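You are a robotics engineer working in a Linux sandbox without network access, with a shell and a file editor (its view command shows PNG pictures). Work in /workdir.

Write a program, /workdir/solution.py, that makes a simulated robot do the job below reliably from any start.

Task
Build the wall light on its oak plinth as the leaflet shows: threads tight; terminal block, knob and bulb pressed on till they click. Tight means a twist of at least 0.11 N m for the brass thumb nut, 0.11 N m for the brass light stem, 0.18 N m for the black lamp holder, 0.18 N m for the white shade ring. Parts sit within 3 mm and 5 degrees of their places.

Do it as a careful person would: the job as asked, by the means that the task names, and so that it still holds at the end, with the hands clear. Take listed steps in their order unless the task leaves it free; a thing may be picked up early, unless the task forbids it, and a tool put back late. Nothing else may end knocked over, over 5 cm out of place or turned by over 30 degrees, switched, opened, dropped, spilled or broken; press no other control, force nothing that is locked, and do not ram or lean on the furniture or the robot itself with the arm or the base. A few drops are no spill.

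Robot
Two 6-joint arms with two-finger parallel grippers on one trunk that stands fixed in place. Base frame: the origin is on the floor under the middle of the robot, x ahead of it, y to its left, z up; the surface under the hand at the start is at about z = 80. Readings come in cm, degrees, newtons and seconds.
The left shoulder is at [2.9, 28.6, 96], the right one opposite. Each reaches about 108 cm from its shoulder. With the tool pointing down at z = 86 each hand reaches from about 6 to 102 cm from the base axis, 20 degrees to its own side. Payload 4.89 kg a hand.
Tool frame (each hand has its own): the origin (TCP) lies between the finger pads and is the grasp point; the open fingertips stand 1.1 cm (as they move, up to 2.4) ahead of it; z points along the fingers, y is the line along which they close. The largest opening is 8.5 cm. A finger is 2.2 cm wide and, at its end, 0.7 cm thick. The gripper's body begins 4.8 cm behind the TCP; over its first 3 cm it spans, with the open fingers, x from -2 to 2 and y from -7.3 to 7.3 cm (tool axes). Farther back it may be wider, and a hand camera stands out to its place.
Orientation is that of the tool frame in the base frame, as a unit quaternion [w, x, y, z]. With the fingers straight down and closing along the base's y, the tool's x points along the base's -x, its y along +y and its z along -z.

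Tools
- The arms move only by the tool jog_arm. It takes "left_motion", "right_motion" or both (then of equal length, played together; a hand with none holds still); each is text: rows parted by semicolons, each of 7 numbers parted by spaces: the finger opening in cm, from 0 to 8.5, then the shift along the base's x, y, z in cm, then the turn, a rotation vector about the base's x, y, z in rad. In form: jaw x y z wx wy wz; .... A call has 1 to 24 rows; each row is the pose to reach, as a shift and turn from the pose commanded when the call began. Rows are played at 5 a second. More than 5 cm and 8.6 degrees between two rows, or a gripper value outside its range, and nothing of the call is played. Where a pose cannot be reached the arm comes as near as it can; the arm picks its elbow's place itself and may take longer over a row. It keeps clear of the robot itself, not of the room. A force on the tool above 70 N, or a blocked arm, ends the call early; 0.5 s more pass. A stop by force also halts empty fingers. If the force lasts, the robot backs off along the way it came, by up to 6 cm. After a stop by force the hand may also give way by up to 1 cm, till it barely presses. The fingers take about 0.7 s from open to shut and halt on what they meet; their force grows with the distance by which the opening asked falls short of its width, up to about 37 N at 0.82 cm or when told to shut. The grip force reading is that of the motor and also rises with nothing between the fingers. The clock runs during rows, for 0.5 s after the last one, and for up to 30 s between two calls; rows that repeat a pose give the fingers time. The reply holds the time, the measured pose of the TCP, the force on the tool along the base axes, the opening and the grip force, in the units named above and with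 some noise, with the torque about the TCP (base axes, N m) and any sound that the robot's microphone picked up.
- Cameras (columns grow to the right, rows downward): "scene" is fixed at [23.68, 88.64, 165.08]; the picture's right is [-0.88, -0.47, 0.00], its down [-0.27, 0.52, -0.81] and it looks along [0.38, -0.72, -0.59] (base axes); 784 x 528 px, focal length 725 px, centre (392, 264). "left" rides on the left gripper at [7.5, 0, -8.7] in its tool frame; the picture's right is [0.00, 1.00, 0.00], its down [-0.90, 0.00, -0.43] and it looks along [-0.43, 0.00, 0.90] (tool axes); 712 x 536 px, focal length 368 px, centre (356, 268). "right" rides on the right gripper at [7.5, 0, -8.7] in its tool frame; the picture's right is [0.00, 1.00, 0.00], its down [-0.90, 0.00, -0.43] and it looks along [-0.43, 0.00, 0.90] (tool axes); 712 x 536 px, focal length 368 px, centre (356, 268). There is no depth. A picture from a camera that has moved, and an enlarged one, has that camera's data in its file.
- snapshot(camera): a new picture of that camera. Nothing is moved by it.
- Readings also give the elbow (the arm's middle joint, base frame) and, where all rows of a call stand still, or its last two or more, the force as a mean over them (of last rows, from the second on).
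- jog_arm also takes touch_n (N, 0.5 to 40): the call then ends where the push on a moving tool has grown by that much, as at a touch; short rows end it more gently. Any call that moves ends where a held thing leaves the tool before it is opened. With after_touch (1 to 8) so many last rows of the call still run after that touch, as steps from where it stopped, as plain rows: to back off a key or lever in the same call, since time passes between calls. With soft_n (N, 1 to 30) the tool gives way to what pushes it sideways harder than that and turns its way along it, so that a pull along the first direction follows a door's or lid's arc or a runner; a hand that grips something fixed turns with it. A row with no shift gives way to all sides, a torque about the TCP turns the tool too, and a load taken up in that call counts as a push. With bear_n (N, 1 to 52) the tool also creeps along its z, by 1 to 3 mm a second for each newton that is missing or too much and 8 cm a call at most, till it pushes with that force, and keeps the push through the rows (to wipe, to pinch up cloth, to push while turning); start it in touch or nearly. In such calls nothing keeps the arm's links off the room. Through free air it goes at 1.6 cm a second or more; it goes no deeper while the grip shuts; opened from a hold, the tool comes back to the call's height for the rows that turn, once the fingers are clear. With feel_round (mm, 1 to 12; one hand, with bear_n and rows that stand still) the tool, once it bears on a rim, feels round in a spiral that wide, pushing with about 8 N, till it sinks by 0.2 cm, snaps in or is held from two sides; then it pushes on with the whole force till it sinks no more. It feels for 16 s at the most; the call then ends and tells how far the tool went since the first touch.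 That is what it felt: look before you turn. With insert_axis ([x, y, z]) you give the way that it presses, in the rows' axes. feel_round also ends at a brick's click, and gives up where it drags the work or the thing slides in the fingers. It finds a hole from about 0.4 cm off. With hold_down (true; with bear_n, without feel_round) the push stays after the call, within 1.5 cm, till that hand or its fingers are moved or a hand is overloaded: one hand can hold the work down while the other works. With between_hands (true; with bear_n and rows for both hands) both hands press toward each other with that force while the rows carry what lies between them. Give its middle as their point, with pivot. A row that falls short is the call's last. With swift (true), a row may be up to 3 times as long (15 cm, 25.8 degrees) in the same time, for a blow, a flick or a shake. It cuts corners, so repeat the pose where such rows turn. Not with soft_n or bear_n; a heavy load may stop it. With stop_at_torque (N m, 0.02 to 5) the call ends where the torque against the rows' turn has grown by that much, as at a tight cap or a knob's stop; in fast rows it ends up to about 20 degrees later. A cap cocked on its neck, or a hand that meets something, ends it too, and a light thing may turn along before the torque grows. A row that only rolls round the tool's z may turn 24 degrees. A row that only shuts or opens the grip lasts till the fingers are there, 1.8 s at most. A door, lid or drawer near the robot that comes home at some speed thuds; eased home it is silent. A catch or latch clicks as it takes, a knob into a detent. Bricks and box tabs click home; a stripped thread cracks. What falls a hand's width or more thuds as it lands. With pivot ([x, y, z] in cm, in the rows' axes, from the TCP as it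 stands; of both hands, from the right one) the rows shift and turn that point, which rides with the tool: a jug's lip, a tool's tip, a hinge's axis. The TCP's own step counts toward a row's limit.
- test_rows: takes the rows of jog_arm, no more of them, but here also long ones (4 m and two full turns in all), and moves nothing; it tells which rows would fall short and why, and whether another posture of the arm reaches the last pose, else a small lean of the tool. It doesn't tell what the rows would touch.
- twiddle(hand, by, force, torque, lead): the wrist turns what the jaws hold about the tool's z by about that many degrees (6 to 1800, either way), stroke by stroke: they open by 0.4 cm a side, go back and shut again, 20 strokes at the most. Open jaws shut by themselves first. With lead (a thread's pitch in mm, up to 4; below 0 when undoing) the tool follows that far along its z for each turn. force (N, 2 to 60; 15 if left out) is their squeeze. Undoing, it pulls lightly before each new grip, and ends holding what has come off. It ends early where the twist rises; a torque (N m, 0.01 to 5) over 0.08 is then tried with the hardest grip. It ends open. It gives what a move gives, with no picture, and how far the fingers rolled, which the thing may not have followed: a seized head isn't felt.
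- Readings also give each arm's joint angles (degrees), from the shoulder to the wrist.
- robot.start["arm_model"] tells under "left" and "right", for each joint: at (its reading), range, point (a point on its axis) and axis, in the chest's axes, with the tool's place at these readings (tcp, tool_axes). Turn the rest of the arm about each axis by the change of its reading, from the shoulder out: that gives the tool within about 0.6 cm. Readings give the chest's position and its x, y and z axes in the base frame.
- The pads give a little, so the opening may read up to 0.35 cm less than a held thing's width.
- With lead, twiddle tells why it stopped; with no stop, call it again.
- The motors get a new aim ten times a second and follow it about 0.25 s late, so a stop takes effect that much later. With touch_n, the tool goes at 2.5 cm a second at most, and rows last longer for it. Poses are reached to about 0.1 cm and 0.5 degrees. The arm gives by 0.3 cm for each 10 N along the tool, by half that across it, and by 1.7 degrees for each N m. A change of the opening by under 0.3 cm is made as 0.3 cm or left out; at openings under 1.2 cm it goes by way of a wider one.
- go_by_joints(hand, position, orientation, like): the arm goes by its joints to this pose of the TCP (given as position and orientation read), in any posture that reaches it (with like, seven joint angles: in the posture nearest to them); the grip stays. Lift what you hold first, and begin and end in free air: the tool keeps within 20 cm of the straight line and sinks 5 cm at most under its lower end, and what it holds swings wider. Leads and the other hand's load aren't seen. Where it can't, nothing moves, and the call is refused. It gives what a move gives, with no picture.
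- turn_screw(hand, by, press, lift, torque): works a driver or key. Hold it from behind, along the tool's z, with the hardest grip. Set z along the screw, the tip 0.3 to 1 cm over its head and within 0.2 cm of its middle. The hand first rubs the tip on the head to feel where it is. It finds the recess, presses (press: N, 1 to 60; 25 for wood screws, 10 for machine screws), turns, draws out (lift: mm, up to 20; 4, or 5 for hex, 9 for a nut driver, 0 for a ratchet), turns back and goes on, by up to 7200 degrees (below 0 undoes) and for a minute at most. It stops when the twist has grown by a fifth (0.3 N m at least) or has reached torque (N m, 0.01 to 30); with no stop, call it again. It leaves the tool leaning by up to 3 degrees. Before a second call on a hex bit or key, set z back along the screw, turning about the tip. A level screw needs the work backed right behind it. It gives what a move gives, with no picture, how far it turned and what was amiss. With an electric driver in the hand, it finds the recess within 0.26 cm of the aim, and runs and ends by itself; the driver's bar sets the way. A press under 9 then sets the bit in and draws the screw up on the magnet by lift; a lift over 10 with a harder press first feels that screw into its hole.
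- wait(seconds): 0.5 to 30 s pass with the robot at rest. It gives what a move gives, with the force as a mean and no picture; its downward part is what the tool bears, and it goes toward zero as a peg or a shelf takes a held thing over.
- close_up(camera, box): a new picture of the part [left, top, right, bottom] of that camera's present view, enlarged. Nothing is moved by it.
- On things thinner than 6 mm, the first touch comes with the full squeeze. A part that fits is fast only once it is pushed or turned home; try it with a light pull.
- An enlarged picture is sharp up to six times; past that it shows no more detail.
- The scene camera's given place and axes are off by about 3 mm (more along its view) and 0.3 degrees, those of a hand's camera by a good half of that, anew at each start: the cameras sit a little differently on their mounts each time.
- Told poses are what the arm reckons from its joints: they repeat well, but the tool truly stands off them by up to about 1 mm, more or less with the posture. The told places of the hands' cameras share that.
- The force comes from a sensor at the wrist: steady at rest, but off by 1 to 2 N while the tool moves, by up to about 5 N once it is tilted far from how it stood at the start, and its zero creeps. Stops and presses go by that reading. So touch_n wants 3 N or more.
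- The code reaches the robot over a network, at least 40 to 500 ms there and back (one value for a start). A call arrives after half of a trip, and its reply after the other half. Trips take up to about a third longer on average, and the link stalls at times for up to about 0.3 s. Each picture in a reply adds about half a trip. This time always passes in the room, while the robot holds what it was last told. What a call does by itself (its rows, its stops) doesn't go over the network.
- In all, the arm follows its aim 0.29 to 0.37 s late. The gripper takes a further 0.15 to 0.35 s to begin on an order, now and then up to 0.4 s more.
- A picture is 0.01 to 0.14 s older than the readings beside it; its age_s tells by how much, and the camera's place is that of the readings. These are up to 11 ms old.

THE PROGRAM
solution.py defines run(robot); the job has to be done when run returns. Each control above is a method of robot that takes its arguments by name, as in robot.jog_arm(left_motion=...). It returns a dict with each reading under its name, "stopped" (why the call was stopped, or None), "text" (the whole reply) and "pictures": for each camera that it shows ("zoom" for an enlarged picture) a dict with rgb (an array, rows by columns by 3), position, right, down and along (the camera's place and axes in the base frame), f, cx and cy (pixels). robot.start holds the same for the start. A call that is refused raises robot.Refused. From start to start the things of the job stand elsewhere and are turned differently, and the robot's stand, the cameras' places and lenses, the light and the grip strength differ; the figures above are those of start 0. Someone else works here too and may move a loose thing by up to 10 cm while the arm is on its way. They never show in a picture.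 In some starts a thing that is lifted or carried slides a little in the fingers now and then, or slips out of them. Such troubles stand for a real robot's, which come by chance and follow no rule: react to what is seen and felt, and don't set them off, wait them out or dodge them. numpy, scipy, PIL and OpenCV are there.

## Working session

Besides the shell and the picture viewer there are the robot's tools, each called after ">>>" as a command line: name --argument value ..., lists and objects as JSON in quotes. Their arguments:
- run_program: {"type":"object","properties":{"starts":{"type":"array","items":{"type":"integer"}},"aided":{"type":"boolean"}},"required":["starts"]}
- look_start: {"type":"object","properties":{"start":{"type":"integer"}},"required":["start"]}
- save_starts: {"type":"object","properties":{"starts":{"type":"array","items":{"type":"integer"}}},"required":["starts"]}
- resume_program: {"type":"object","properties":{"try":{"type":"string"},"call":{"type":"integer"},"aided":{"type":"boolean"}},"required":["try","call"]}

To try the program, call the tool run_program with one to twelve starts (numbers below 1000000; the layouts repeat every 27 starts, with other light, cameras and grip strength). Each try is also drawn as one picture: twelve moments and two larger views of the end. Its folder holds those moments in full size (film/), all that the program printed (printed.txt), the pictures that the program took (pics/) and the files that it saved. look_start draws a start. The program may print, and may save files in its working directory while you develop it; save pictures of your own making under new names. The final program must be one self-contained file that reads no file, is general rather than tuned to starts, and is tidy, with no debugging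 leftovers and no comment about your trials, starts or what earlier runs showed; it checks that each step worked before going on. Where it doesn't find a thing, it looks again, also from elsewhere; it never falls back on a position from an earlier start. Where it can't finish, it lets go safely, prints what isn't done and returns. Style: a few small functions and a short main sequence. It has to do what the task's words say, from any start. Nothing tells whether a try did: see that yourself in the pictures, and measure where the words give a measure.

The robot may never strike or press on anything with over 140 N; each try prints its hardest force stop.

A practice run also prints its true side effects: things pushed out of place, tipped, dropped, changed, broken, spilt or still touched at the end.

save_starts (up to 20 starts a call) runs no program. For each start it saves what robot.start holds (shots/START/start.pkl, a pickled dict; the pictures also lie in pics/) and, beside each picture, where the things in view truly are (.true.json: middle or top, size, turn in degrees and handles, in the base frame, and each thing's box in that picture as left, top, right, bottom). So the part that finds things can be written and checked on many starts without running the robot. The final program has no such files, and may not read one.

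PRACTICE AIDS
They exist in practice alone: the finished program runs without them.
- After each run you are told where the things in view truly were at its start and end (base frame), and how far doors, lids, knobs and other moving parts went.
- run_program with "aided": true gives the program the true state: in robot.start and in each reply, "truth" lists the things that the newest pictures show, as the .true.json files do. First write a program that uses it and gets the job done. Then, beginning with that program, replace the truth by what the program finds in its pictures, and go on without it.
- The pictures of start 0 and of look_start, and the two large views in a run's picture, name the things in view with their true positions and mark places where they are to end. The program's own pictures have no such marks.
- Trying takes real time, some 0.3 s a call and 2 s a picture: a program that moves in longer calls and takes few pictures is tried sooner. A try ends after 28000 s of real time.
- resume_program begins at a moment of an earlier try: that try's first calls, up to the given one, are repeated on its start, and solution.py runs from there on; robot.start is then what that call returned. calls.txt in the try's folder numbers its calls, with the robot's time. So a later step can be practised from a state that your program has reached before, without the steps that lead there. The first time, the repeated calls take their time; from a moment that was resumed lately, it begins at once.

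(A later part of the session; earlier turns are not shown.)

```bash
cd /workdir; cat dev/p7_handle.py; cat dev/p8_fit.py
```

```text
from p6_bench import *
# ---------------------------------------------------------------- gripping and setting down

# hold: the tool's pose in the part's frame; incline: the tool's tilt against the part's axis, positive with the camera up.
Grasp = namedtuple("Grasp", "hold width incline shallow")
SQUARE, SIDEWAYS = (0, -10, 10, -20, 20), (-25, 30, 45, 62, 70, 80, 90, 100, 115, 135, -45, -72, -90, -115, -135)
ENDWISE = "stem", "nut", "knob"


def grasps(name, incline):
    """The grasps of a part at one incline, from all round its axis."""
    part = PARTS[name]
    places = [(part.tips + 1.1 * np.sin(np.radians(abs(incline))), 0)]
    if incline in SIDEWAYS:
        places = itertools.product(part.sides, (part.depth, part.depth - 0.3))
    for (height, depth), spin in itertools.product(places, range(0, 360, 90 if name == "block" else 15)):
        width = 3.0 if name == "block" and spin % 180 else part.width
        tips = turn(Z, spin) @ pose(height * Z)
        if name == "shade":
            tips = tips @ pose(7 * Y) @ turn(X, -RIM_FLARE) @ turn(Z, 180 * (spin % 30 > 0))
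        if name in ENDWISE and abs(incline) == 90 and height == part.sides[1]:
            tips, width = turn(Z, spin) @ pose(SHAPES[name].middle) @ turn(X, 90), SHAPES[name].high[2]
        yield Grasp(tips @ turn(Y, incline) @ DOWN @ pose((depth - fingertip(width)) * Z), width, incline, incline in SIDEWAYS and depth < part.depth)


def way_back(name, grasp):
    """The step along the tool that takes the fingertips clear of the part."""
    skin = carry(inv(grasp.hold), SHAPES[name].skin)
    return pose((skin[:, 2].min() - fingertip(grasp.width) - 1.5) * Z)


def hover_height(label):
    base = PARTS[kind(label)].base
    return PLACES[base][2] + SHAPES[base].high[2] + 1 - PLACES[label][2]


def seat_turns(bench, hand, label, grasp):
    """The turns about its axis in which the hand can bring a part down on its place."""
    place = bench.place(label)
    return [turn(Z, spin) for spin in range(0, 360, 180 if kind(label) in KEYED else 15)
            if hand.reaches(*[shifted(place, up * Z) @ turn(Z, spin) @ grasp.hold for up in (0, hover_height(label))])]


def fitters(bench, label):
    """The hands, each with an incline, that can fit a part: square on if any can, else leaning."""
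    name = kind(label)
    able = [[(hand, incline) for hand in bench.hands if seat_turns(bench, hand, label, next(grasps(name, incline)))]
            for incline in ((0, -10, -25) if name == "bulb" else (0, -10))]
    return sum(able, []) if name == "bulb" else able[0] or able[1]


def free_places(bench, hand, obstacles):
    """The three most open places on the bare table in front of the board."""
    places = [bench.lamp[:3, 3] * [1, 0.5, 0] + [x, y, TABLE] for x in (-23, -29) for y in range(-24, 25, 6)]
    return sorted(places, key=lambda place: abs(place[1] - hand.aim[1, 3] / 4) / 20 - min(obstacles.query(place)[0], 9))[:3]


def landing(bench, hand, name, grasp, obstacles):
    """The tool pose that stands a part up on a free place, or failing that lays it there with its top toward the robot."""
    up, shape, back = unit(grasp.hold[:3, 2] * [-1, -1, 0]), SHAPES[name], way_back(name, grasp)
    lying = pose(axes=[-Z, np.cross(Z, up), up]) @ pose(-shape.middle)
    for attitude, spins in [(pose(), range(0, 360, 30))] + [(lying, range(-45, 46, 15))] * (grasp.incline in SIDEWAYS):
        attitude = shifted(attitude, -carry(attitude, shape.skin)[:, 2].min() * Z)
        tools = [pose(place) @ turn(Z, spin) @ attitude @ grasp.hold for place in free_places(bench, hand, obstacles) for spin in spins]
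        options = [(hand.effort(tool) + sum(crowding(obstacles, hand, at, grasp.width + 1.6, fingers=0.5) for at in (tool, tool @ back)), tool)
                   for tool in tools if hand.reaches(tool)]
        cost, tool = min(options, key=lambda option: option[0], default=(HIT, None))
        if cost < 13:
            return tool
    return None


def best_grasp(bench, label):
    """The best way to take a loose part: the hand, the grasp, the opening, and whether it serves to fit the part."""
    name, frame, obstacles, fitting = kind(label), bench.loose[label], bench.obstacles(label), fitters(bench, label)
    options, best, choice = [], 60, None
    for incline in SQUARE + SIDEWAYS:
        for grasp, hand in itertools.product(grasps(name, incline), bench.hands):
            tool = frame @ grasp.hold
            if tool[2, 2] < -0.2 and hand.reaches(tool):
                direct = (hand, incline) in fitting and grasp.width == PARTS[name].width
                cost = hand.effort(tool) + angle(tool[:3, 2], -Z) / 30 + min(abs(incline), 70) / 15 + 7 * (not direct)
                again = sum(abs(tool[:3, 1] @ other[:3, 1]) > 0.9 and apart(tool, other)[0] < 3 for other in bench.grips)
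                options.append((cost + 2 * grasp.shallow + 6 * again, hand, grasp, direct))
    for cost, hand, grasp, direct in sorted(options, key=lambda option: option[0]):
        tool, back = frame @ grasp.hold, way_back(name, grasp)
        if cost < best and hand.reaches(tool @ back) and crowding(obstacles, hand, tool, grasp.width) < HIT:
            cost, opening = min((cost + 1 / margin + crowding(obstacles, hand, tool, grasp.width + margin, fingers=0.8)
                                 + crowding(obstacles, hand, tool @ back, grasp.width + margin) / 2, grasp.width + margin) for margin in (1.6, 0.8))
            if cost < best and not direct:
                down = landing(bench, hand, name, grasp, obstacles)
                cost += 100 if down is None else angle((down @ inv(grasp.hold))[:3, 2], Z) / 9
            if cost < best:
                best, choice = cost, (hand, grasp, opening, direct)
    if choice is None:
        raise bench.miss(label, "there is no room to grip it")
    return choice


def picker(bench, label):
    """The hand that will likely fetch a part: one that reaches it, and if possible can fit it."""
    fitting, above = [hand for hand, _ in fitters(bench, label)], pose(bench.loose[label][:3, 3] + 6 * Z) @ DOWN
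    return min(bench.hands, key=lambda hand: 3 * max(0, 1 - hand.slack(above)) - hand.slack(above) / 50 + 8 * (hand not in fitting))


def pick(bench, label):
    """Takes up a loose part; returns the hand, and whether the part can be fitted as it is held."""
    hand, grasp, opening, direct = best_grasp(bench, label)
    tool, back = bench.loose[label] @ grasp.hold, way_back(kind(label), grasp)
    take_turn(bench, hand)
    travel(bench, hand, tool @ back, opening)
    bench.grips.append(tool)
    if hand.move(tool, step=0.5, settle=1, touch_n=6):
        hand.grasp = grasp
        hand.grip(0)
        if abs(hand.gap + 0.1 - grasp.width) < 0.3 and not hand.empty():
            hand.held = label
            if bench.caught(label, bench.loose.pop(label)):
                return hand, True
            hand.move(hand.leaned(shifted(tool @ back, (1 + tool[2, 2]) * Z)), step=1.5)
            return hand, direct
        hand.grip(opening)
    hand.move(tool @ back, step=2)
    raise bench.miss(label, "the fingers did not find it")


def check_hold(hand, view):
    """Corrects the grasp from a picture of the part between the fingers."""
    name, shape = kind(hand.held), SHAPES[kind(hand.held)]
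    lever = carry(hand.part(), shape.middle) - carry(hand.pose, 1.5 * Z)
    steady, slid = (fit([view], shape, hand.part(), freedom(shift, swing, hand.pose[:3, :3], lever), reach, 0.06)
                    for shift, swing, reach in (((0.08, 0.02, 0.06), (0.3, 1, 0.7), 0.25), ((0.5, 0.04, 0.5), (5 if name == "shade" else 1, 12, 3), 0.8)))
    match = slid if slid.score > 1.15 * steady.score else steady
    if match.score < 0.25:
        raise Mishap("it sits askew in the fingers")
    hand.grasp = hand.grasp._replace(hold=inv(match.pose) @ hand.pose)


def look_at_held(hand):
    return hand.close_up(carry(hand.part(), corners(SHAPES[kind(hand.held)], 0.8)))


def let_go(bench, hand):
    """Opens the fingers and draws them straight back."""
    label, hand.held = hand.held, None
    bench.loose[label] = hand.part()
    hand.grip(hand.grasp.width + 1)
    hand.move(hand.leaned(hand.aim @ way_back(kind(label), hand.grasp)), step=1.5)


def set_down(bench, hand):
    """Puts the held part on the bare table."""
    tool = landing(bench, hand, kind(hand.held), hand.grasp, bench.obstacles())
    if tool is None:
        raise Mishap("there is no room to set it down")
    frame = tool @ inv(hand.grasp.hold)
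    travel(bench, hand, shifted(tool, 2 * Z))
    with contextlib.suppress(Mishap):
        check_hold(hand, look_at_held(hand))
    hand.move(shifted(frame @ hand.grasp.hold, 0.8 * Z), step=0.5, touch_n=4)
    hand.move(shifted(frame @ hand.grasp.hold, -0.8 * Z), step=0.15, settle=0, touch_n=3)
    let_go(bench, hand)


def fetch(bench, label):
    """Gets a part into a hand that can fit it, standing it up or handing it over on the table if need be."""
    for _ in range(5):
        examine(bench, picker(bench, label), label)
        hand, direct = pick(bench, label)
        if direct:
            return hand
        set_down(bench, hand)
    raise Mishap("it does not stay standing")
from p7_handle import *
# ---------------------------------------------------------------- fitting parts to the lamp


def height_over(bench, hand):
    return hand.part()[2, 3] - bench.place(hand.held)[2, 3]


def aim_at_place(bench, hand):
    """Looks at the part's place and at the part in the fingers; returns the tool pose that joins them."""
    label, obstacles = hand.held, bench.obstacles()
    base = PARTS[kind(label)].base
    shape, screens = SHAPES[base], bench.things(base, "board", "plinth")

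    def seated(spin):
        return bench.place(label) @ spin @ hand.grasp.hold

    def hidden(tool):
        view = hand.view(hand.whole, tool).behind(screens + [(SHAPES[kind(label)], tool @ inv(hand.grasp.hold))])
        points = view.edges(shape, bench.place(base))[0]
        return 1 - view.shows(points[points[:, 2] > points[:, 2].max() - 4]).mean()

    spin = min(seat_turns(bench, hand, label, hand.grasp), default=None,
               key=lambda spin: hand.effort(seated(spin)) + crowding(obstacles, hand, seated(spin), hand.gap + 1) - min(hand.slack(seated(spin)), 3) / 3)
    if spin is None:
        raise Mishap("its place is out of reach as it is held")
    hover = shifted(seated(spin), hover_height(label) * Z)
    asides = [hand.leaned(shifted(hover @ pose((-x, y, 0)), 2 * Z)) for x in (4.5, 8) for y in (0, -5, 5, -10, 10)]
    travel(bench, hand, min(asides, key=lambda tool: 10 * hidden(tool) + apart(tool, hover)[0] / 4 + crowding(obstacles, hand, tool, hand.gap, True)))
    first = hand.close_up(carry(bench.place(base), corners(shape, 0.5))).behind(screens + [(SHAPES[kind(label)], hand.part())])
    travel(bench, hand, hover)
    second = look_at_held(hand)
    check_hold(hand, second)
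    views = [first, second.behind(screens + [(SHAPES[kind(label)], hand.part())])]
    match = fit(views, shape, bench.place(base), freedom((0.3, 0.3, 0.07), (0, 0, 1 * (base in KEYED))), 0.6, 0.08)
    if match.score < 0.25:
        bench.lost = True
        raise Mishap("its place is not where it was")
    bench.set_lamp(match.pose @ inv(pose(PLACES[base])))
    return seated(spin)


def bear_down(hand, force, **options):
    """Pushes down with a force; tells whether the tool sank."""
    before = hand.pose[2, 3]
    hand.play([hand.aim] * 5, bear_n=force, insert_axis=[0, 0, -1], **options)
    return hand.pose[2, 3] < before - 0.06


def lower(bench, hand, goal):
    """Lets the part down by touch, and feels round for its place if it comes to rest too high."""
    part, hover = PARTS[kind(hand.held)], hover_height(hand.held)
    hand.aim = hand.pose
    hand.move(shifted(goal, hover * Z))
    heights = np.r_[np.arange(hover, part.entry + 0.3, -0.5), np.arange(part.entry + 0.2, part.rest - 0.5, -0.2)]
    hand.play([shifted(goal, height * Z) for height in heights], touch_n=3)
    for _ in range(4):
        if not bear_down(hand, 4) or height_over(bench, hand) < part.rest + 0.1:
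            break
    if not bench.on_place(hand.held, hand.part()):
        bear_down(hand, 8, feel_round=3)


def press(hand):
    """Pushes the part home; tells whether it clicked."""
    for force in (20, 24, 28, 32):
        if hand.clicked != hand.held:
            bear_down(hand, force)
    return hand.clicked == hand.held


def seat(bench, hand):
    """Puts the held part on its place, and clicks it home if it is of that kind."""
    for _ in range(3):
        if not bench.on_place(hand.held, hand.part()):
            lower(bench, hand, aim_at_place(bench, hand))
        if bench.on_place(hand.held, hand.part()) and (not PARTS[kind(hand.held)].clicks or press(hand)):
            return
        hand.move(shifted(hand.aim, (hover_height(hand.held) - height_over(bench, hand)) * Z), step=1)
    raise Mishap("it does not go on its place")


def wind(hand, degrees, pitch, **options):
    """Turns the tool clockwise about the part's axis, sinking by the pitch for each turn."""
    square = angle(hand.aim[:3, 2], -Z) < 2
    steps = np.ones(int(abs(degrees) / (23 if square else 8)) + 3)
    steps[[0, -1]], steps[[1, -2]] = 0.35, 0.7
    axis, about = hand.aim[:3, 2] if square else -Z, hand.part()[:3, 3]
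    return hand.play([shifted(turned(hand.aim, about, axis, a), -pitch * a / 360 * Z) for a in np.cumsum(steps) / steps.sum() * degrees], **options)


def stroke_range(hand, frame, grasp):
    """The first tool pose of the longest clockwise stroke about a part's axis, and the stroke's length."""
    zero = hand.roll(frame @ grasp.hold)
    tools = [frame @ turn(Z, zero - roll) @ grasp.hold for roll in range(-ROLL, ROLL + 1, 5)]
    stroke = max((list(run) for free, run in itertools.groupby(tools, lambda tool: hand.slack(tool) > 0.3) if free), key=len)
    return stroke[0], 5 * (len(stroke) - 1)


def regrip(bench, hand):
    """Opens, goes back round the part and shuts again; returns the stroke now open and the twist read while free."""
    label, name = hand.held, kind(hand.held)
    grasp = next(grasps(name, hand.grasp.incline))
    start, stroke = stroke_range(hand, shifted(bench.place(label), PARTS[name].pitch * Z), grasp)
    hand.held = None
    hand.grip(grasp.width + 0.8)
    wind(hand, hand.roll(start) - hand.roll(hand.aim), 0)
    hand.move(start)
    hand.held, hand.grasp, idle = label, grasp, hand.twist
    hand.grip(0)
    return stroke, idle


def tighten(bench, hand):
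    """Creeps on while reading the twist; tells whether it rose well past what is asked."""
    need, twists = PARTS[kind(hand.held)].torque, []
    stroke, idle = regrip(bench, hand)
    for _ in range(min(stroke // 5, 24)):
        wind(hand, 5, 0)
        twists.append(hand.twist - idle)
        if twists[-1] > 1.75 * need or sum(twist > 1.15 * need for twist in twists) > 6:
            return True
        if len(twists) > 8 and max(twists[-3:]) < 0.05:
            break
    return False


def screw(bench, hand):
    """Runs the part down its thread, stroke by stroke, and tightens it."""
    part, done = PARTS[kind(hand.held)], 0
    start, stroke = stroke_range(hand, bench.place(hand.held), hand.grasp)
    stroke -= hand.roll(hand.aim) - hand.roll(start)
    while done < 360 * (part.rest / part.pitch + 4):
        if stroke > 10 and not wind(hand, stroke, part.pitch, stop_at_torque=0.75 * part.torque) and tighten(bench, hand):
            return
        done += max(stroke, 10)
        stroke = regrip(bench, hand)[0]
    raise Mishap("it does not come tight")


def verify(bench, hand, label):
    """Checks by sight that the part sits at its place, with a second look from elsewhere if in doubt."""
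    shape, place = SHAPES[kind(label)], bench.place(label)

    def sits(frame):
        return apart(frame, place)[0] < 0.45 and abs(frame[2, 3] - place[2, 3]) < 0.3 and angle(frame[:3, 2], Z) < 5

    view = hand.close_up(carry(place, corners(shape, 0.6))).behind(bench.things(label, "board", "plinth", "bracket", "shaft", "holder", "stem"))
    match = fit([view], shape, place, freedom((0.07, 0.07, 0.3), (2, 2, 2 * (label in KEYED))), 0.5)
    if match.score < 0.25 or not sits(match.pose):
        examine(bench, hand, label)
        if not sits(bench.loose[label]):
            raise Mishap("it does not sit right")


# ---------------------------------------------------------------- the job


def install(bench, label):
    hand = fetch(bench, label)
    seat(bench, hand)
    if PARTS[kind(label)].pitch:
        screw(bench, hand)
    let_go(bench, hand)
    verify(bench, hand, label)
    del bench.loose[label]
    bench.built.append(label)
    bench.grips = []


def free_hands(bench):
    """Leaves both hands empty after a mishap."""
    for hand in bench.hands:
        if hand.held and not hand.empty() and not bench.on_place(hand.held, hand.part()):
            try:
                set_down(bench, hand)
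            except Mishap:
                if hand.held and not hand.empty():
                    hand.move(shifted(hand.aim, (TABLE - hand.aim[2, 3]) * Z), step=0.5, settle=0, touch_n=3)
        if hand.held:
            let_go(bench, hand)


def complete(bench, label):
    """Does one step, starting it afresh after each mishap; tells whether it is done."""
    for attempt in range(12):
        try:
            if attempt or label not in bench.loose:
                free_hands(bench)
                find_again(bench, label)
            install(bench, label)
            return True
        except Mishap as mishap:
            print(f"{label}: {mishap}")
    return False


def run(robot):
    bench = Bench(robot)
    for hand in bench.hands:
        hand.calibrate()
    done = all(complete(bench, label) for label in STEPS)
    with contextlib.suppress(Mishap):
        free_hands(bench)
        take_turn(bench, None)
    print("The wall light is built." if done else "Not done: " + ", ".join(label for label in STEPS if label not in bench.built))
```

```bash
cd /workdir; cat dev/p1_*.py dev/p4_*.py dev/p5_*.py; cat dev/x_drop2.py; cat dev/tail.py
```

```text
"""Builds the wall light on its oak plinth.

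Lengths are in cm and angles in degrees. A pose is a 4 x 4 matrix; a part's own frame has
its origin in the middle of its foot and z along its axis.
"""
import contextlib
import functools
import itertools
from collections import namedtuple

import cv2
import numpy as np
from scipy import ndimage
from scipy.linalg import block_diag
from scipy.spatial import cKDTree
from scipy.spatial.transform import Rotation

TABLE = 80.0


class Mishap(Exception):
    """Something went wrong that a new attempt may mend."""


# ---------------------------------------------------------------- poses

X, Y, Z = np.eye(3)


def unit(v):
    return v / np.maximum(np.linalg.norm(v, axis=-1, keepdims=True), 1e-9)


def pose(place=(0, 0, 0), axes=np.eye(3)):
    out = np.eye(4)
    out[:3, :3], out[:3, 3] = axes, place
    return out


def turn(axis, degrees):
    return pose(axes=Rotation.from_rotvec(np.multiply(axis, np.radians(degrees))).as_matrix())


def inv(frame):
    return np.linalg.inv(frame)


def carry(frame, points):
    return np.asarray(points, float) @ frame[:3, :3].T + frame[:3, 3]


def shifted(frame, by):
    return pose(by) @ frame


def turned(frame, about, axis, degrees):
    return pose(about) @ turn(axis, degrees) @ shifted(frame, -about)


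def angle(a, b):
    return np.degrees(np.arccos(np.clip(unit(a) @ unit(b), -1, 1)))


def heading(v):
    return np.degrees(np.arctan2(v[1], v[0]))


def apart(a, b):
    """The distance and the angle between two poses."""
    miss = inv(a) @ b
    return np.linalg.norm(miss[:3, 3]), np.degrees(np.arccos(np.clip(np.trace(miss) / 2 - 1, -1, 1)))
from p3_vision import *
# ---------------------------------------------------------------- the hands

OPEN, ROLL = 8.5, 160
DOWN = np.diag([-1.0, 1.0, -1.0, 1.0])
MOUNT = pose((7.5, 0, -8.7), np.column_stack([Y, unit(np.array([-0.903, 0, -0.43])), unit(np.array([-0.43, 0, 0.903]))]))


def fingertip(gap):
    """How far the fingertips stand ahead of the TCP."""
    return np.interp(gap, [0, 2.5, 4, 5.5, 7, 8.5], [2.42, 2.4, 2.26, 2.0, 1.63, 1.1])


def pad_marks(gap):
    """The edges of the finger pads that a hand's own camera sees."""
    tip, ends = fingertip(gap), []
    for side in (-1, 1):
        face, inner, outer, rear, front = *(side * (gap / 2 + d) for d in (0, 0.115, 0.64)), tip - 3.75, tip - 0.37
        ends += [[(1.1, y, rear), (1.1, y, front)] for y in (inner, outer)]
        ends += [[(1.1, inner, z), (1.1, outer, z)] for z in (rear, front)]
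        ends += [[(-1.1, face, rear + 0.6), (-1.1, face, front)], [(-0.7, face, tip), (0.7, face, tip)]]
    return Shape(Marks(np.add(ends, (0.07, 0, -0.02))))


@functools.lru_cache(None)
def finger_screen(gap):
    """What the fingers and their links hide, a little enlarged."""
    tip = fingertip(gap)
    return Shape(Box((4.6, 8, 4), (0, 0, -8.7)), *[box for side in (-1, 1) for box in (
        Box((2.3, 0.9, 3.9), (0, side * (gap / 2 + 0.4), tip - 3.85)),
        Box((1.8, 1.5, 3.2), (0, side * (gap / 2 + 0.8), tip - 4.0)),
        Box((4.0, 4.5, 6.0), (0, side * (gap / 2 + 2.2), tip - 9.7)))])


@functools.lru_cache(None)
def gripper_balls(gap):
    """Balls (x, y, z, radius) that fill the gripper and its camera."""
    tip, face = fingertip(gap), gap / 2
    finger = [(x, face + y, tip, 0) for x in (-1.1, 0, 1.1) for y in (0, 0.75)]
    finger += [(x, face + 0.4, tip - back, 0.4) for x in (-0.75, 0, 0.75) for back in (0.4, 1.1, 1.8)]
    finger += [(x, face + 0.8, tip - 2.7, 0.8) for x in (-0.4, 0.4)]
    finger += [(0, face + 1.4, tip - 4.2, 1.4), (0, face + 1.3, tip - 6, 2), (0, 4.8, -7.5, 2.1)]
    body = [(0, 0, -9.5, 3.9), (0, 0, -13, 3.9), (0, 0, -17, 4.4), (0, 0, -21, 5.2), (7, 0, -10.5, 2.8), (4.5, 0, -11.5, 2)]
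    return np.vstack([finger, np.multiply(finger, [1, -1, 1, 1]), body])


class Hand:
    """One arm: its readings, kinematics, moves and camera.

    While it has a part, held is that part's label and grasp tells how; clicked is the last part heard to click home.
    """

    def __init__(self, robot, side):
        self.robot, self.side, self.sign = robot, side, 1 if side == "left" else -1
        self.shoulder, self.mount, self.whole = np.array([6, 42 * self.sign, 96]), MOUNT, robot.start["pictures"][side]
        self.rest = pose((38, 50 * self.sign, 114)) @ DOWN
        self.jaw, self.held, self.grasp, self.clicked = OPEN, None, None, None
        self.read(robot.start)

    def read(self, reply, aim=None):
        w, *xyz = reply[self.side + "_orientation"]
        self.pose = pose(reply[self.side + "_position"], Rotation.from_quat([*xyz, w]).as_matrix())
        self.gap, self.twist = reply[self.side + "_finger_gap"], reply[self.side + "_moment"][2]
        self.aim = aim if aim is not None and np.less(apart(self.pose, aim), (0.1, 0.5)).all() else self.pose

    def part(self):
        """The pose of the held part."""
        return self.pose @ inv(self.grasp.hold)

    def empty(self):
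        """Whether the fingers have shut on nothing."""
        return self.gap < self.grasp.width / 3

    def joints(self, tool):
        """The wrist's middle, the far end of its link, the forearm's end, and the direction of the link."""
        wrist = carry(tool, -24.2 * Z)
        x, y, _ = wrist - self.shoulder
        way = np.arctan2(y, x) + self.sign * np.arcsin(13.4 / max(np.hypot(x, y), 13.4))
        side = np.array([-np.sin(way), np.cos(way), 0])
        link = unit(np.cross(tool[:3, 2], side))
        return wrist, wrist - 10 * link, wrist - 10 * link + 13.4 * self.sign * side, link

    def slack(self, tool):
        """The reach that the arm has to spare at a tool pose."""
        return 81.7 - np.linalg.norm(self.joints(tool)[2] - self.shoulder)

    def roll(self, tool):
        link = self.joints(tool)[3]
        return np.degrees(np.arctan2(link @ tool[:3, 1], -link @ tool[:3, 0]))

    def fold(self, tool):
        """How far the tool is bent sideways toward the forearm."""
        _, link_end, forearm, _ = self.joints(tool)
        return 90 - angle(tool[:3, 2], forearm - link_end)

    def reaches(self, *tools):
        return all(self.slack(tool) > 0.4 and abs(self.roll(tool)) < ROLL + 6 and -80 < self.fold(tool) < 50 for tool in tools)

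    def leaned(self, tool):
        """The pose, leaned outward just enough to come within reach."""
        axis = unit(np.cross(tool[:3, 3] - self.shoulder, Z))
        options = (turned(tool, tool[:3, 3], axis, lean) for lean in range(0, 40, 2))
        return next((option for option in options if self.slack(option) > 0.4), tool)

    def effort(self, tool):
        """A mild preference for poses near the present one."""
        rolls = self.roll(self.aim), self.roll(tool)
        swing = angle(self.aim[:3, 2], tool[:3, 2])
        return (abs(rolls[1] - rolls[0]) + abs(rolls[1]) / 3 + swing) / 100 + apart(self.aim, tool)[0] / 50

    def balls(self, tool, gap):
        """The middles and radii of balls that fill the gripper and the end of the arm."""
        gripper, (wrist, link_end, forearm, _) = gripper_balls(round(gap, 1)), self.joints(tool)
        arm = [wrist, (wrist + link_end) / 2, link_end, (link_end + forearm) / 2, forearm, forearm + 10 * unit(self.shoulder - forearm)]
        return np.vstack([carry(tool, gripper[:, :3]), arm]), np.r_[gripper[:, 3], [6.0] * len(arm)]

    def line(self, start, goal, step=4.5):
        """Poses along the straight way, with the wrist rolling within its range."""
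        rolls = self.roll(start), self.roll(goal)
        first, last = (p @ turn(Z, -roll) for p, roll in zip((start, goal), rolls))
        swing = Rotation.from_matrix(last[:3, :3] @ first[:3, :3].T).as_rotvec()
        shift, roll = goal[:3, 3] - start[:3, 3], rolls[1] - rolls[0]
        spin = max(np.linalg.norm(np.degrees(swing) + roll * p[:3, 2]) for p in (start, goal))
        count = int(np.ceil(max(np.linalg.norm(shift) / step, spin / 8, 1)))
        return [pose(start[:3, 3] + t * shift, Rotation.from_rotvec(t * swing).as_matrix() @ first[:3, :3]) @ turn(Z, rolls[0] + t * roll)
                for t in np.arange(1, count + 1) / count]

    def motion(self, poses, jaw):
        """The poses as rows, with turns that run on past a half turn."""
        rows, last = [], np.zeros(3)
        for tool in poses:
            spin = Rotation.from_matrix(tool[:3, :3] @ self.aim[:3, :3].T).as_rotvec()
            last = spin - 2 * np.pi * unit(spin) * (np.linalg.norm(spin - last) > np.pi)
            rows.append(" ".join(f"{value:.4f}" for value in (jaw, *(tool[:3, 3] - self.aim[:3, 3]), *last)))
        return {self.side + "_motion": "; ".join(rows)}

    def can_play(self, poses, jaw):
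        """Whether the arm gets through the poses in its present posture."""
        sample = poses[::-1 - len(poses) // 25][::-1]
        with contextlib.suppress(self.robot.Refused):
            return "fall short" not in self.robot.test_rows(**self.motion(sample, min(jaw, OPEN)))["text"]
        return False

    def play(self, poses, jaw=None, **options):
        """Runs through the poses; tells whether it got to the end without a stop."""
        self.jaw = self.jaw if jaw is None else min(jaw, OPEN)
        for first in range(0, len(poses), 24):
            batch = poses[first:first + 24]
            try:
                reply = self.robot.jog_arm(**self.motion(batch, self.jaw), **options)
            except self.robot.Refused as refusal:
                raise Mishap(f"a move was refused ({refusal})") from refusal
            self.read(reply, None if reply["stopped"] else batch[-1])
            if "snap" in reply["text"]:
                self.clicked = self.held
            if self.held and self.empty():
                raise Mishap("it slipped out of the fingers")
            if reply["stopped"]:
                return False
        return True

    def move(self, goal, jaw=None, step=4.5, settle=2, **options):
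        return self.play(self.line(self.aim, goal, step) + [goal] * settle, jaw, **options)

    def grip(self, jaw):
        self.play([self.aim], jaw)

    def view(self, picture, tool=None):
        tool = self.pose if tool is None else tool
        centre = picture["cx"] - 0.5, picture["cy"] - 0.5
        return View(picture["rgb"], tool @ self.mount, picture["f"], centre, [(finger_screen(round(self.gap, 1)), tool)])

    def snapshot(self):
        return self.view(self.robot.snapshot(camera=self.side)["pictures"][self.side])

    def close_up(self, points):
        """An enlarged picture that shows the points."""
        size = np.array(self.whole["rgb"].shape[1::-1])
        pixels = np.clip(self.view(self.whole).project(points)[0], 0, size)
        half = size / 2 * np.clip((np.ptp(pixels, axis=0) / size).max(), 1 / 6, 1)
        middle = np.clip((pixels.min(0) + pixels.max(0)) / 2, half, size - half)
        box = np.round([*(middle - half), *(middle + half)]).astype(int).tolist()
        return self.view(self.robot.close_up(camera=self.side, box=box)["pictures"]["zoom"])

    def calibrate(self):
        """Finds the camera's place on its mount from where it sees the finger pads."""
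        marks = pad_marks(self.gap)
        view = self.close_up(carry(self.pose, corners(marks, 0.6)))
        view.screens = []
        match = fit([view], marks, self.pose, freedom(0.3, 0), 0.6, 0.06)
        if match.score > 0.35:
            self.mount = inv(match.pose) @ self.pose @ self.mount
from p4_hand import *
# ---------------------------------------------------------------- reading wide pictures

CELL = 0.25
GROUND = np.stack(np.meshgrid(np.arange(32, 104, CELL), np.arange(-64, 64, CELL), [TABLE + 1.8], indexing="ij"), -1)[:, :, 0]

# How each thing stands out from its surroundings: its colours (brightness, redness, yellowness), radius, hole and length.
Patch = namedtuple("Patch", "colours radius hole length", defaults=(0, 0))
BRASS, BLACK, WHITE = [(-0.6, 0.1, 0.6), (0, 0.3, 0.7)], [(-0.5, -0.05, -0.08)], [(0.25, 0, -0.03)]
PATCHES = dict(plinth=Patch([(0, 0.3, 0.45)], 8.5), rose=Patch(BRASS, 5.5), shade=Patch([(-0.5, -0.6, 0)], 7), cup=Patch(BRASS, 2.2),
               stem=Patch(BRASS, 0.9, length=4.4), holder=Patch(BLACK, 1.9), bulb=Patch(WHITE, 2.2), ring=Patch(WHITE, 2.1, hole=1.5),
               knob=Patch(BLACK, 1.4), block=Patch([(0.2, 0.5, 0.5), (0.4, 0.05, 0.05)], 0.9, length=1.2), nut=Patch(BRASS, 0.9))


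def contrast_filters(patch):
    """Filters that set a patch against its rim, one for each way that it may point."""
    x, y = np.mgrid[-48:49, -48:49] * CELL
    for t in np.arange(12 if patch.length else 1) * np.pi / 12:
        distance = np.hypot(np.maximum(abs(x * np.cos(t) + y * np.sin(t)) - patch.length / 2, 0), y * np.cos(t) - x * np.sin(t))
        inner = (distance >= patch.hole) & (distance <= patch.radius)
        outer = ~inner & (distance < 1.3 * patch.radius + 0.6)
        yield inner / inner.sum() - outer / outer.sum()


def spots(views, name):
    """Places where a patch of the thing's colour and size stands out, with how clearly, the clearest first."""
    patch, total, weights = PATCHES[name], 0, 0.2
    colours, width = np.array(patch.colours), 2 * patch.radius + patch.length / 2
    for view in views:
        seen = ndimage.binary_erosion(view.shows(GROUND[::4, ::4]), border_value=1)
        weight = np.kron(seen, np.ones((4, 4))) * unit(view.eye - GROUND)[..., 2] ** 6
        flat = np.clip((view.sample(view.project(GROUND)[0], 0.8) - [4.3, 0, 0]) * 80 + 128, 0, 255).astype(np.uint8)
        contrast = (flat.astype(np.float32) - cv2.medianBlur(flat, int(min(2.5 * width, 30) / CELL) | 1)) / 80
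        along = contrast @ unit(colours).T
        aside = np.sqrt(np.maximum((contrast ** 2).sum(2, keepdims=True) - along ** 2, 0))
        likeness = np.maximum((along - 0.7 * aside) / np.linalg.norm(colours, axis=1), 0).max(2)
        total, weights = total + weight * np.tanh(likeness), weights + weight
    clarity = np.max([cv2.filter2D(total / weights, -1, kernel) for kernel in contrast_filters(patch)], 0)
    peaks = (clarity == ndimage.maximum_filter(clarity, int(width / CELL))) & (clarity > 0.1)
    return sorted(zip(GROUND[peaks], clarity[peaks]), key=lambda spot: -spot[1])


def rough_match(views, name, place):
    """The thing's pose at a spot, from the nearest wide views."""
    around = place + 2 * np.array([X, -X, Y, -Y])
    views = sorted(views, key=lambda view: np.linalg.norm(view.eye - place) - 10 * view.shows(around).sum())[:4]
    tilts = dict(plinth=[0], rose=[0], shade=[0], bulb=[0, 70], stem=[0, 90], holder=[0, 90], block=[0, 25, 90]).get(name, [0, 20])
    span = 1.4 + SHAPES[name].size / 15
    return identify(views, name, place + 0.15 * SHAPES[name].high[2] * Z, span, tilts, rivals=2, finest=0.25, wobble=0.08)


def raised_points(left, right, known):
    """Points that stand above the table, from two pictures taken a sideways step apart; sight lines to known points are left out."""
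    lens, pad = np.array([[left.f, 0, left.centre[0]], [0, left.f, left.centre[1]], [0, 0, 1]]), 176
    aligned = cv2.warpPerspective(right.rgb, lens @ (inv(left.camera) @ right.camera)[:3, :3] @ inv(lens), left.rgb.shape[1::-1])
    pair = [np.pad((255 * (rgb / 255) ** 0.6).astype(np.uint8), ((0, 0), (pad, 0), (0, 0))) for rgb in (left.rgb, aligned)]
    matcher = cv2.StereoSGBM_create(16, pad - 16, 5, 400, 2400, 1, 31, 12, 150, 1, cv2.STEREO_SGBM_MODE_SGBM_3WAY)
    shift = matcher.compute(*pair)[:, pad:] / 16
    texture = abs(cv2.Sobel(cv2.GaussianBlur(pair[0][:, pad:], (0, 0), 1.2), cv2.CV_32F, 1, 0)).max(2)
    v, u = np.nonzero((shift > 16) & (texture > 10))
    depth = left.f * np.linalg.norm(right.eye - left.eye) / shift[v, u]
    points = carry(left.camera, np.column_stack([u, v, np.ones(len(u))]) @ inv(lens).T * depth[:, None])
    low = abs(points[:, 2] - TABLE) < 1.5
    points = points[points[:, 2] > np.median(np.r_[points[low, 2], TABLE]) + 1.5]
    for view in left, right:
        points = points[cKDTree(view.project(known)[0]).query(view.project(points)[0], distance_upper_bound=9)[0] > 8]
        for a, b in SIGNS:
            points = points[view.shows(points + 0.6 * (a * view.camera[:3, 0] + b * view.camera[:3, 1]))]
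    return points


def solid_points(points):
    """One point for each half centimetre of the larger clusters; stray points are left out."""
    cells = np.floor(points - points.min(0)).astype(int)
    counts = np.zeros(cells.max(0) + 1, int)
    np.add.at(counts, tuple(cells.T), 1)
    clusters = ndimage.label(counts > 3, np.ones((3, 3, 3)))[0]
    cluster = clusters[tuple(cells.T)]
    points = points[(cluster > 0) & (np.bincount(clusters.ravel())[cluster] > 45)]
    return points[np.unique(np.round(points * 2), axis=0, return_index=True)[1]]
DROPS = dict(block=1, rose=2, nut1=1, nut2=1, knob=1, cup=1, holder=1, ring=1, bulb=1)
_aim = aim_at_place


def aim_at_place(bench, hand):
    label = hand.held
    if DROPS.get(label, 0) == 0: return _aim(bench, hand)
    DROPS[label] -= 1
    rng = np.random.default_rng(int(hand.whole['rgb'].sum()) + G['rec'].n)
    spin = min(seat_turns(bench, hand, label, hand.grasp), key=lambda s: hand.effort(bench.place(label) @ s @ hand.grasp.hold))
    t, r = rng.uniform(np.pi / 2, 1.5 * np.pi), rng.uniform(2, 9 if label == 'rose' else 6)
    up = max(hover_height(label) + 1.5, 6 - PLACES[label][2])
    travel(bench, hand, hand.leaned(shifted(bench.place(label) @ spin @ hand.grasp.hold, [r * np.cos(t), r * np.sin(t), up])))
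    say('! DROP', label, fmt(hand.part()))
    hand.held = None
    hand.grip(hand.grasp.width + 1.5); hand.grip(hand.grasp.width + 1.5); hand.grip(0)
    hand.held = label
    raise Mishap('dropped on purpose')


def wrap_fallen(f):
    def g(b, label, views):
        pickle.dump(([pack(v) for v in views], label, b.lamp, b.built, dict(b.loose)), open('fallen%d.pkl' % G['rec'].n, 'wb'))
        r = f(b, label, views); say('! note_fallen', r, fmt(b.loose[label])); return r
    return g


note_fallen = wrap_fallen(note_fallen)
# ================================================================ development logging
import pickle, time, traceback, os


class Rec:
    def __init__(s, robot):
        s._r, s.start, s.Refused, s.n, s.clock, s.t0 = robot, robot.start, robot.Refused, 0, 0, time.time()
        s.f = open('log.txt', 'w')

    def __getattr__(s, name):
        f = getattr(s._r, name)

        def call(**k):
            t = time.time(); rep = f(**k); s.n += 1; s.clock = rep.get('clock', s.clock)
            for side in ('left', 'right'):
                if side + '_motion' in k and name == 'jog_arm':
                    rows = k[side + '_motion'].split(';'); o = {a: b for a, b in k.items() if 'motion' not in a}
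                    w, *q = rep[side + '_orientation']; R = Rotation.from_quat([*q, w]).as_matrix()
                    extra = ' '.join(l for l in rep['text'].split('\n') if not any(l.startswith(p) for p in ('clock', 'left_', 'right_', 'chest')))
                    s.f.write('  #%d t%.0f (%.0fs) %s n%d [%s] %s -> p%s tilt%.1f j6 %.0f gap%.2f g%.0f F%s M%s %s %s\n' % (
                        s.n, s.clock, time.time() - t, side[0], len(rows), ' '.join('%.2f' % float(v) for v in rows[-1].split()), o or '', rep[side + '_position'], angle(R[:, 2], -Z),
                        rep[side + '_joint angles'][-1], rep[side + '_finger_gap'], rep[side + '_grasp_force'], rep[side + '_wrist_force'], rep[side + '_moment'], rep['stopped'] or '', extra[:300]))
            if name == 'test_rows' and 'short' in rep['text']: s.f.write('#%d t%.0f r0 TEST %s\n' % (s.n, s.clock, rep['text'][:200].replace('\n', ' ')))
            s.f.flush()
            return rep
        return call


G = dict(rec=None, depth=0, k=0, bench=None)


def say(*a):
    r = G['rec']; line = '#%d t%.0f r%.0f ' % (r.n, r.clock, time.time() - r.t0) + ' '.join(str(x) for x in a)
    r.f.write(line + '\n'); r.f.flush()


def fmt(T):
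    return 'p%s tilt %.1f dir %.0f yaw %.1f' % (T[:3, 3].round(2), angle(T[:3, 2], Z), heading(T[:3, 2]), heading(T[:3, 0]))


def shape_name(shape):
    return next((n for n, s in SHAPES.items() if s is shape), None)


def overlay(v, shape, frames, text, size=420):
    im = (255 * (v.rgb[:, :, ::-1] / 255.) ** .75).astype(np.uint8).copy(); px = []
    for T in frames:
        p = v.edges(shape, T)[0]; px.append(v.project(p[v.shows(p)])[0])
    a = v.project(carry(frames[-1], corners(shape)))[0]
    a = np.clip(a, -100, 800); c = (a.min(0) + a.max(0)) / 2; h = np.ptp(a, axis=0).max() * .6 + 4; s = size / (2 * h); o = c - h
    im = cv2.warpAffine(im, np.array([[s, 0, -o[0] * s], [0, s, -o[1] * s]]), (size, size), flags=cv2.INTER_CUBIC)
    for k, q in enumerate(px):
        for x, y in (q - o) * s:
            cv2.circle(im, (int(round(x * 16)), int(round(y * 16))), 16, (255, 0, 255) if k == len(px) - 1 else (255, 255, 0), -1, cv2.LINE_AA, 4)
    cv2.putText(im, text, (4, 18), 0, .55, (0, 0, 0), 3); cv2.putText(im, text, (4, 18), 0, .55, (0, 255, 255), 1)
    return im


def pack(v):
    return v.rgb, v.camera, v.f, v.centre, [(shape_name(s) or float(s.solids[1].high[1] * -2 + 0.1), T) for s, T in v.screens]


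def dump(tag, views, shape, match, args):
    name = shape_name(shape) or 'pads'; G['k'] += 1; os.makedirs('ov', exist_ok=True)
    stem = 'ov/%03d_%04d_%s_%s' % (G['k'], G['rec'].n, tag, name)
    cv2.imwrite(stem + '.jpg', np.hstack([overlay(v, shape, [match.pose], '%d %s %s %.2f' % (G['rec'].n, tag, name, match.score)) for v in views[:2]]))
    pickle.dump(([pack(v) for v in views], name, args, tuple(match)), open(stem + '.pkl', 'wb'))
    return stem


def wrap_fit(f):
    def g(views, shape, guess, *a, **k):
        m = f(views, shape, guess, *a, **k)
        if not G['depth']:
            import sys
            tag = sys._getframe(1).f_code.co_name
            tag = sys._getframe(2).f_code.co_name if tag.startswith('<') else tag
            dump(tag, views, shape, m, (guess, a, k))
            say('fit', G['k'], tag, shape_name(shape), 'score %.2f len %.1f' % m[1:], fmt(m.pose), 'moved', (m.pose[:3, 3] - guess[:3, 3]).round(2), '%.1f deg' % apart(guess, m.pose)[1])
        return m
    return g


def wrap_identify(f):
    def g(views, name, *a, **k):
        G['depth'] += 1
        try: m = f(views, name, *a, **k)
        finally: G['depth'] -= 1
        if views[0].f > 400 or not k:
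            dump('identify', views, SHAPES[name], m, (a, k)); say('identify', G['k'], name, 'score %.2f len %.1f' % m[1:], fmt(m.pose), 'mid', carry(m.pose, SHAPES[name].middle).round(2))
        return m
    return g


def wrap_log(f):
    def g(*a, **k):
        b = next((x for x in a if isinstance(x, Bench)), None)
        if b is not None: G['bench'] = b
        say('>', f.__name__, *[x.side if isinstance(x, Hand) else x for x in a if isinstance(x, (Hand, str))])
        if f.__name__ == 'complete': save_state(b)
        if f.__name__ == 'note_scene': pickle.dump([pack(v) for v in a[1]], open('survey%d.pkl' % G['rec'].n, 'wb'))
        if f.__name__ == 'note_part' and len(a[2]) == 2: pickle.dump([pack(v) for v in a[2]], open('again%d.pkl' % G['rec'].n, 'wb'))
        try: r = f(*a, **k)
        except Mishap as e:
            say('!', f.__name__, e); raise
        if f.__name__ == 'note_scene':
            say('lamp', fmt(b.lamp), 'clutter', len(b.clutter))
            for l, T in b.loose.items(): say('  ', l, fmt(T), 'mid', carry(T, SHAPES[kind(l)].middle).round(1))
        if f.__name__ == 'best_grasp': say('grasp', r[0].side, 'incline', r[1].incline, 'width', r[1].width, 'shallow', r[1].shallow, 'open', r[2], 'direct', r[3])
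        if f.__name__ == 'examine': say('seen', fmt(b.loose[a[2]]))
        if f.__name__ in ('lower', 'press', 'tighten'):
            h = next(x for x in a if isinstance(x, Hand)); say('<', f.__name__, r, 'height %.2f' % height_over(G['bench'], h), 'off', (inv(G['bench'].place(h.held)) @ h.part())[:2, 3].round(2))
        return r
    return g


def save_state(b):
    pickle.dump((b.lamp, b.built, b.loose, b.clutter, b.misses, [h.mount for h in b.hands]), open('state%04d.pkl' % G['rec'].n, 'wb'))


fit, identify = wrap_fit(fit), wrap_identify(identify)
for _n in 'complete survey note_scene find_again examine best_grasp pick set_down aim_at_place lower press screw tighten let_go verify free_hands'.split():
    globals()[_n] = wrap_log(globals()[_n])
_run = run


def run(robot):
    G['rec'] = Rec(robot)
    try: _run(G['rec'])
    except Exception:
        say(traceback.format_exc()); print(traceback.format_exc()[-1500:])
    say('end')
```

```bash
cd /workdir; grep -h "^#.* seen" -B0 runs/022_*/log.txt | tail -0; for d in runs/022_* runs/021_*; do grep -A12 "> complete bulb" $d/log.txt | grep " seen " | head -1; done; cat dev/ed.py
```

```text
#529 t858 r1802 seen p[ 71.57 -15.26  80.89] tilt 0.0 dir 0 yaw 162.2
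#546 t927 r1923 seen p[ 55.4  -13.42  80.56] tilt 65.6 dir 45 yaw -134.7
#507 t872 r1852 seen p[ 66.58 -20.18  80.9 ] tilt 0.0 dir 0 yaw 162.2
#542 t1096 r2284 seen p[ 59.41 -12.95  80.62] tilt 67.1 dir -162 yaw 17.8
#623 t1031 r2237 seen p[ 57.14 -16.45  80.56] tilt 66.2 dir -60 yaw 119.6
#517 t879 r1780 seen p[ 60.96 -17.31  80.57] tilt 66.4 dir -62 yaw 118.5
#531 t1051 r2060 seen p[ 71.48 -20.26  80.86] tilt 0.0 dir 0 yaw 164.3
#595 t1024 r2112 seen p[ 59.02 -18.54  80.55] tilt 66.3 dir -63 yaw 117.4
#509 t914 r1814 seen p[ 71.46 -25.27  80.87] tilt 0.0 dir 0 yaw -179.9
#603 t1136 r2400 seen p[ 59.05 -18.51  80.55] tilt 66.2 dir -63 yaw 117.1
#563 t928 r2082 seen p[ 71.45 -30.24  80.86] tilt 0.0 dir 0 yaw -179.7
#553 t933 r2087 seen p[ 55.39 -17.76  80.47] tilt 65.5 dir 1 yaw -178.9
#520 t864 r1961 seen p[ 66.49 -30.23  80.89] tilt 0.0 dir 0 yaw -180.0
#532 t1038 r2146 seen p[ 66.64 -21.87  80.67] tilt 67.0 dir 163 yaw -16.9
#523 t884 r1897 seen p[ 59.49 -13.38  80.41] tilt 65.5 dir 45 yaw -135.0
#615 t1252 r2660 seen p[ 59.29 -31.4   80.61] tilt 66.6 dir -54 yaw 126.4
def sub(f,a,b,n=1):
    import glob
    f=glob.glob('/workdir/dev/%s*.py'%f)[0]
    s=open(f).read(); assert s.count(a)>=1,(f,a); open(f,'w').write(s.replace(a,b) if n==0 else s.replace(a,b,n))
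def redef(f,name,text):
    """replace a top-level function (or insert before another with name='<other')"""
    import glob,re
    f=glob.glob('/workdir/dev/%s*.py'%f)[0];s=open(f).read();ins=name[0]=='<';name=name.lstrip('<')
    m=re.search(r'^def %s\(.*?(?=^\S|\Z)'%name,s,flags=re.M|re.S);assert m,name
    body=text.strip('\n')+'\n' if text else '';tail='\n\n' if text and (m.end()<len(s) or ins) else ''
    open(f,'w').write(s[:m.start()]+body+tail+s[m.start() if ins else m.end():])
```

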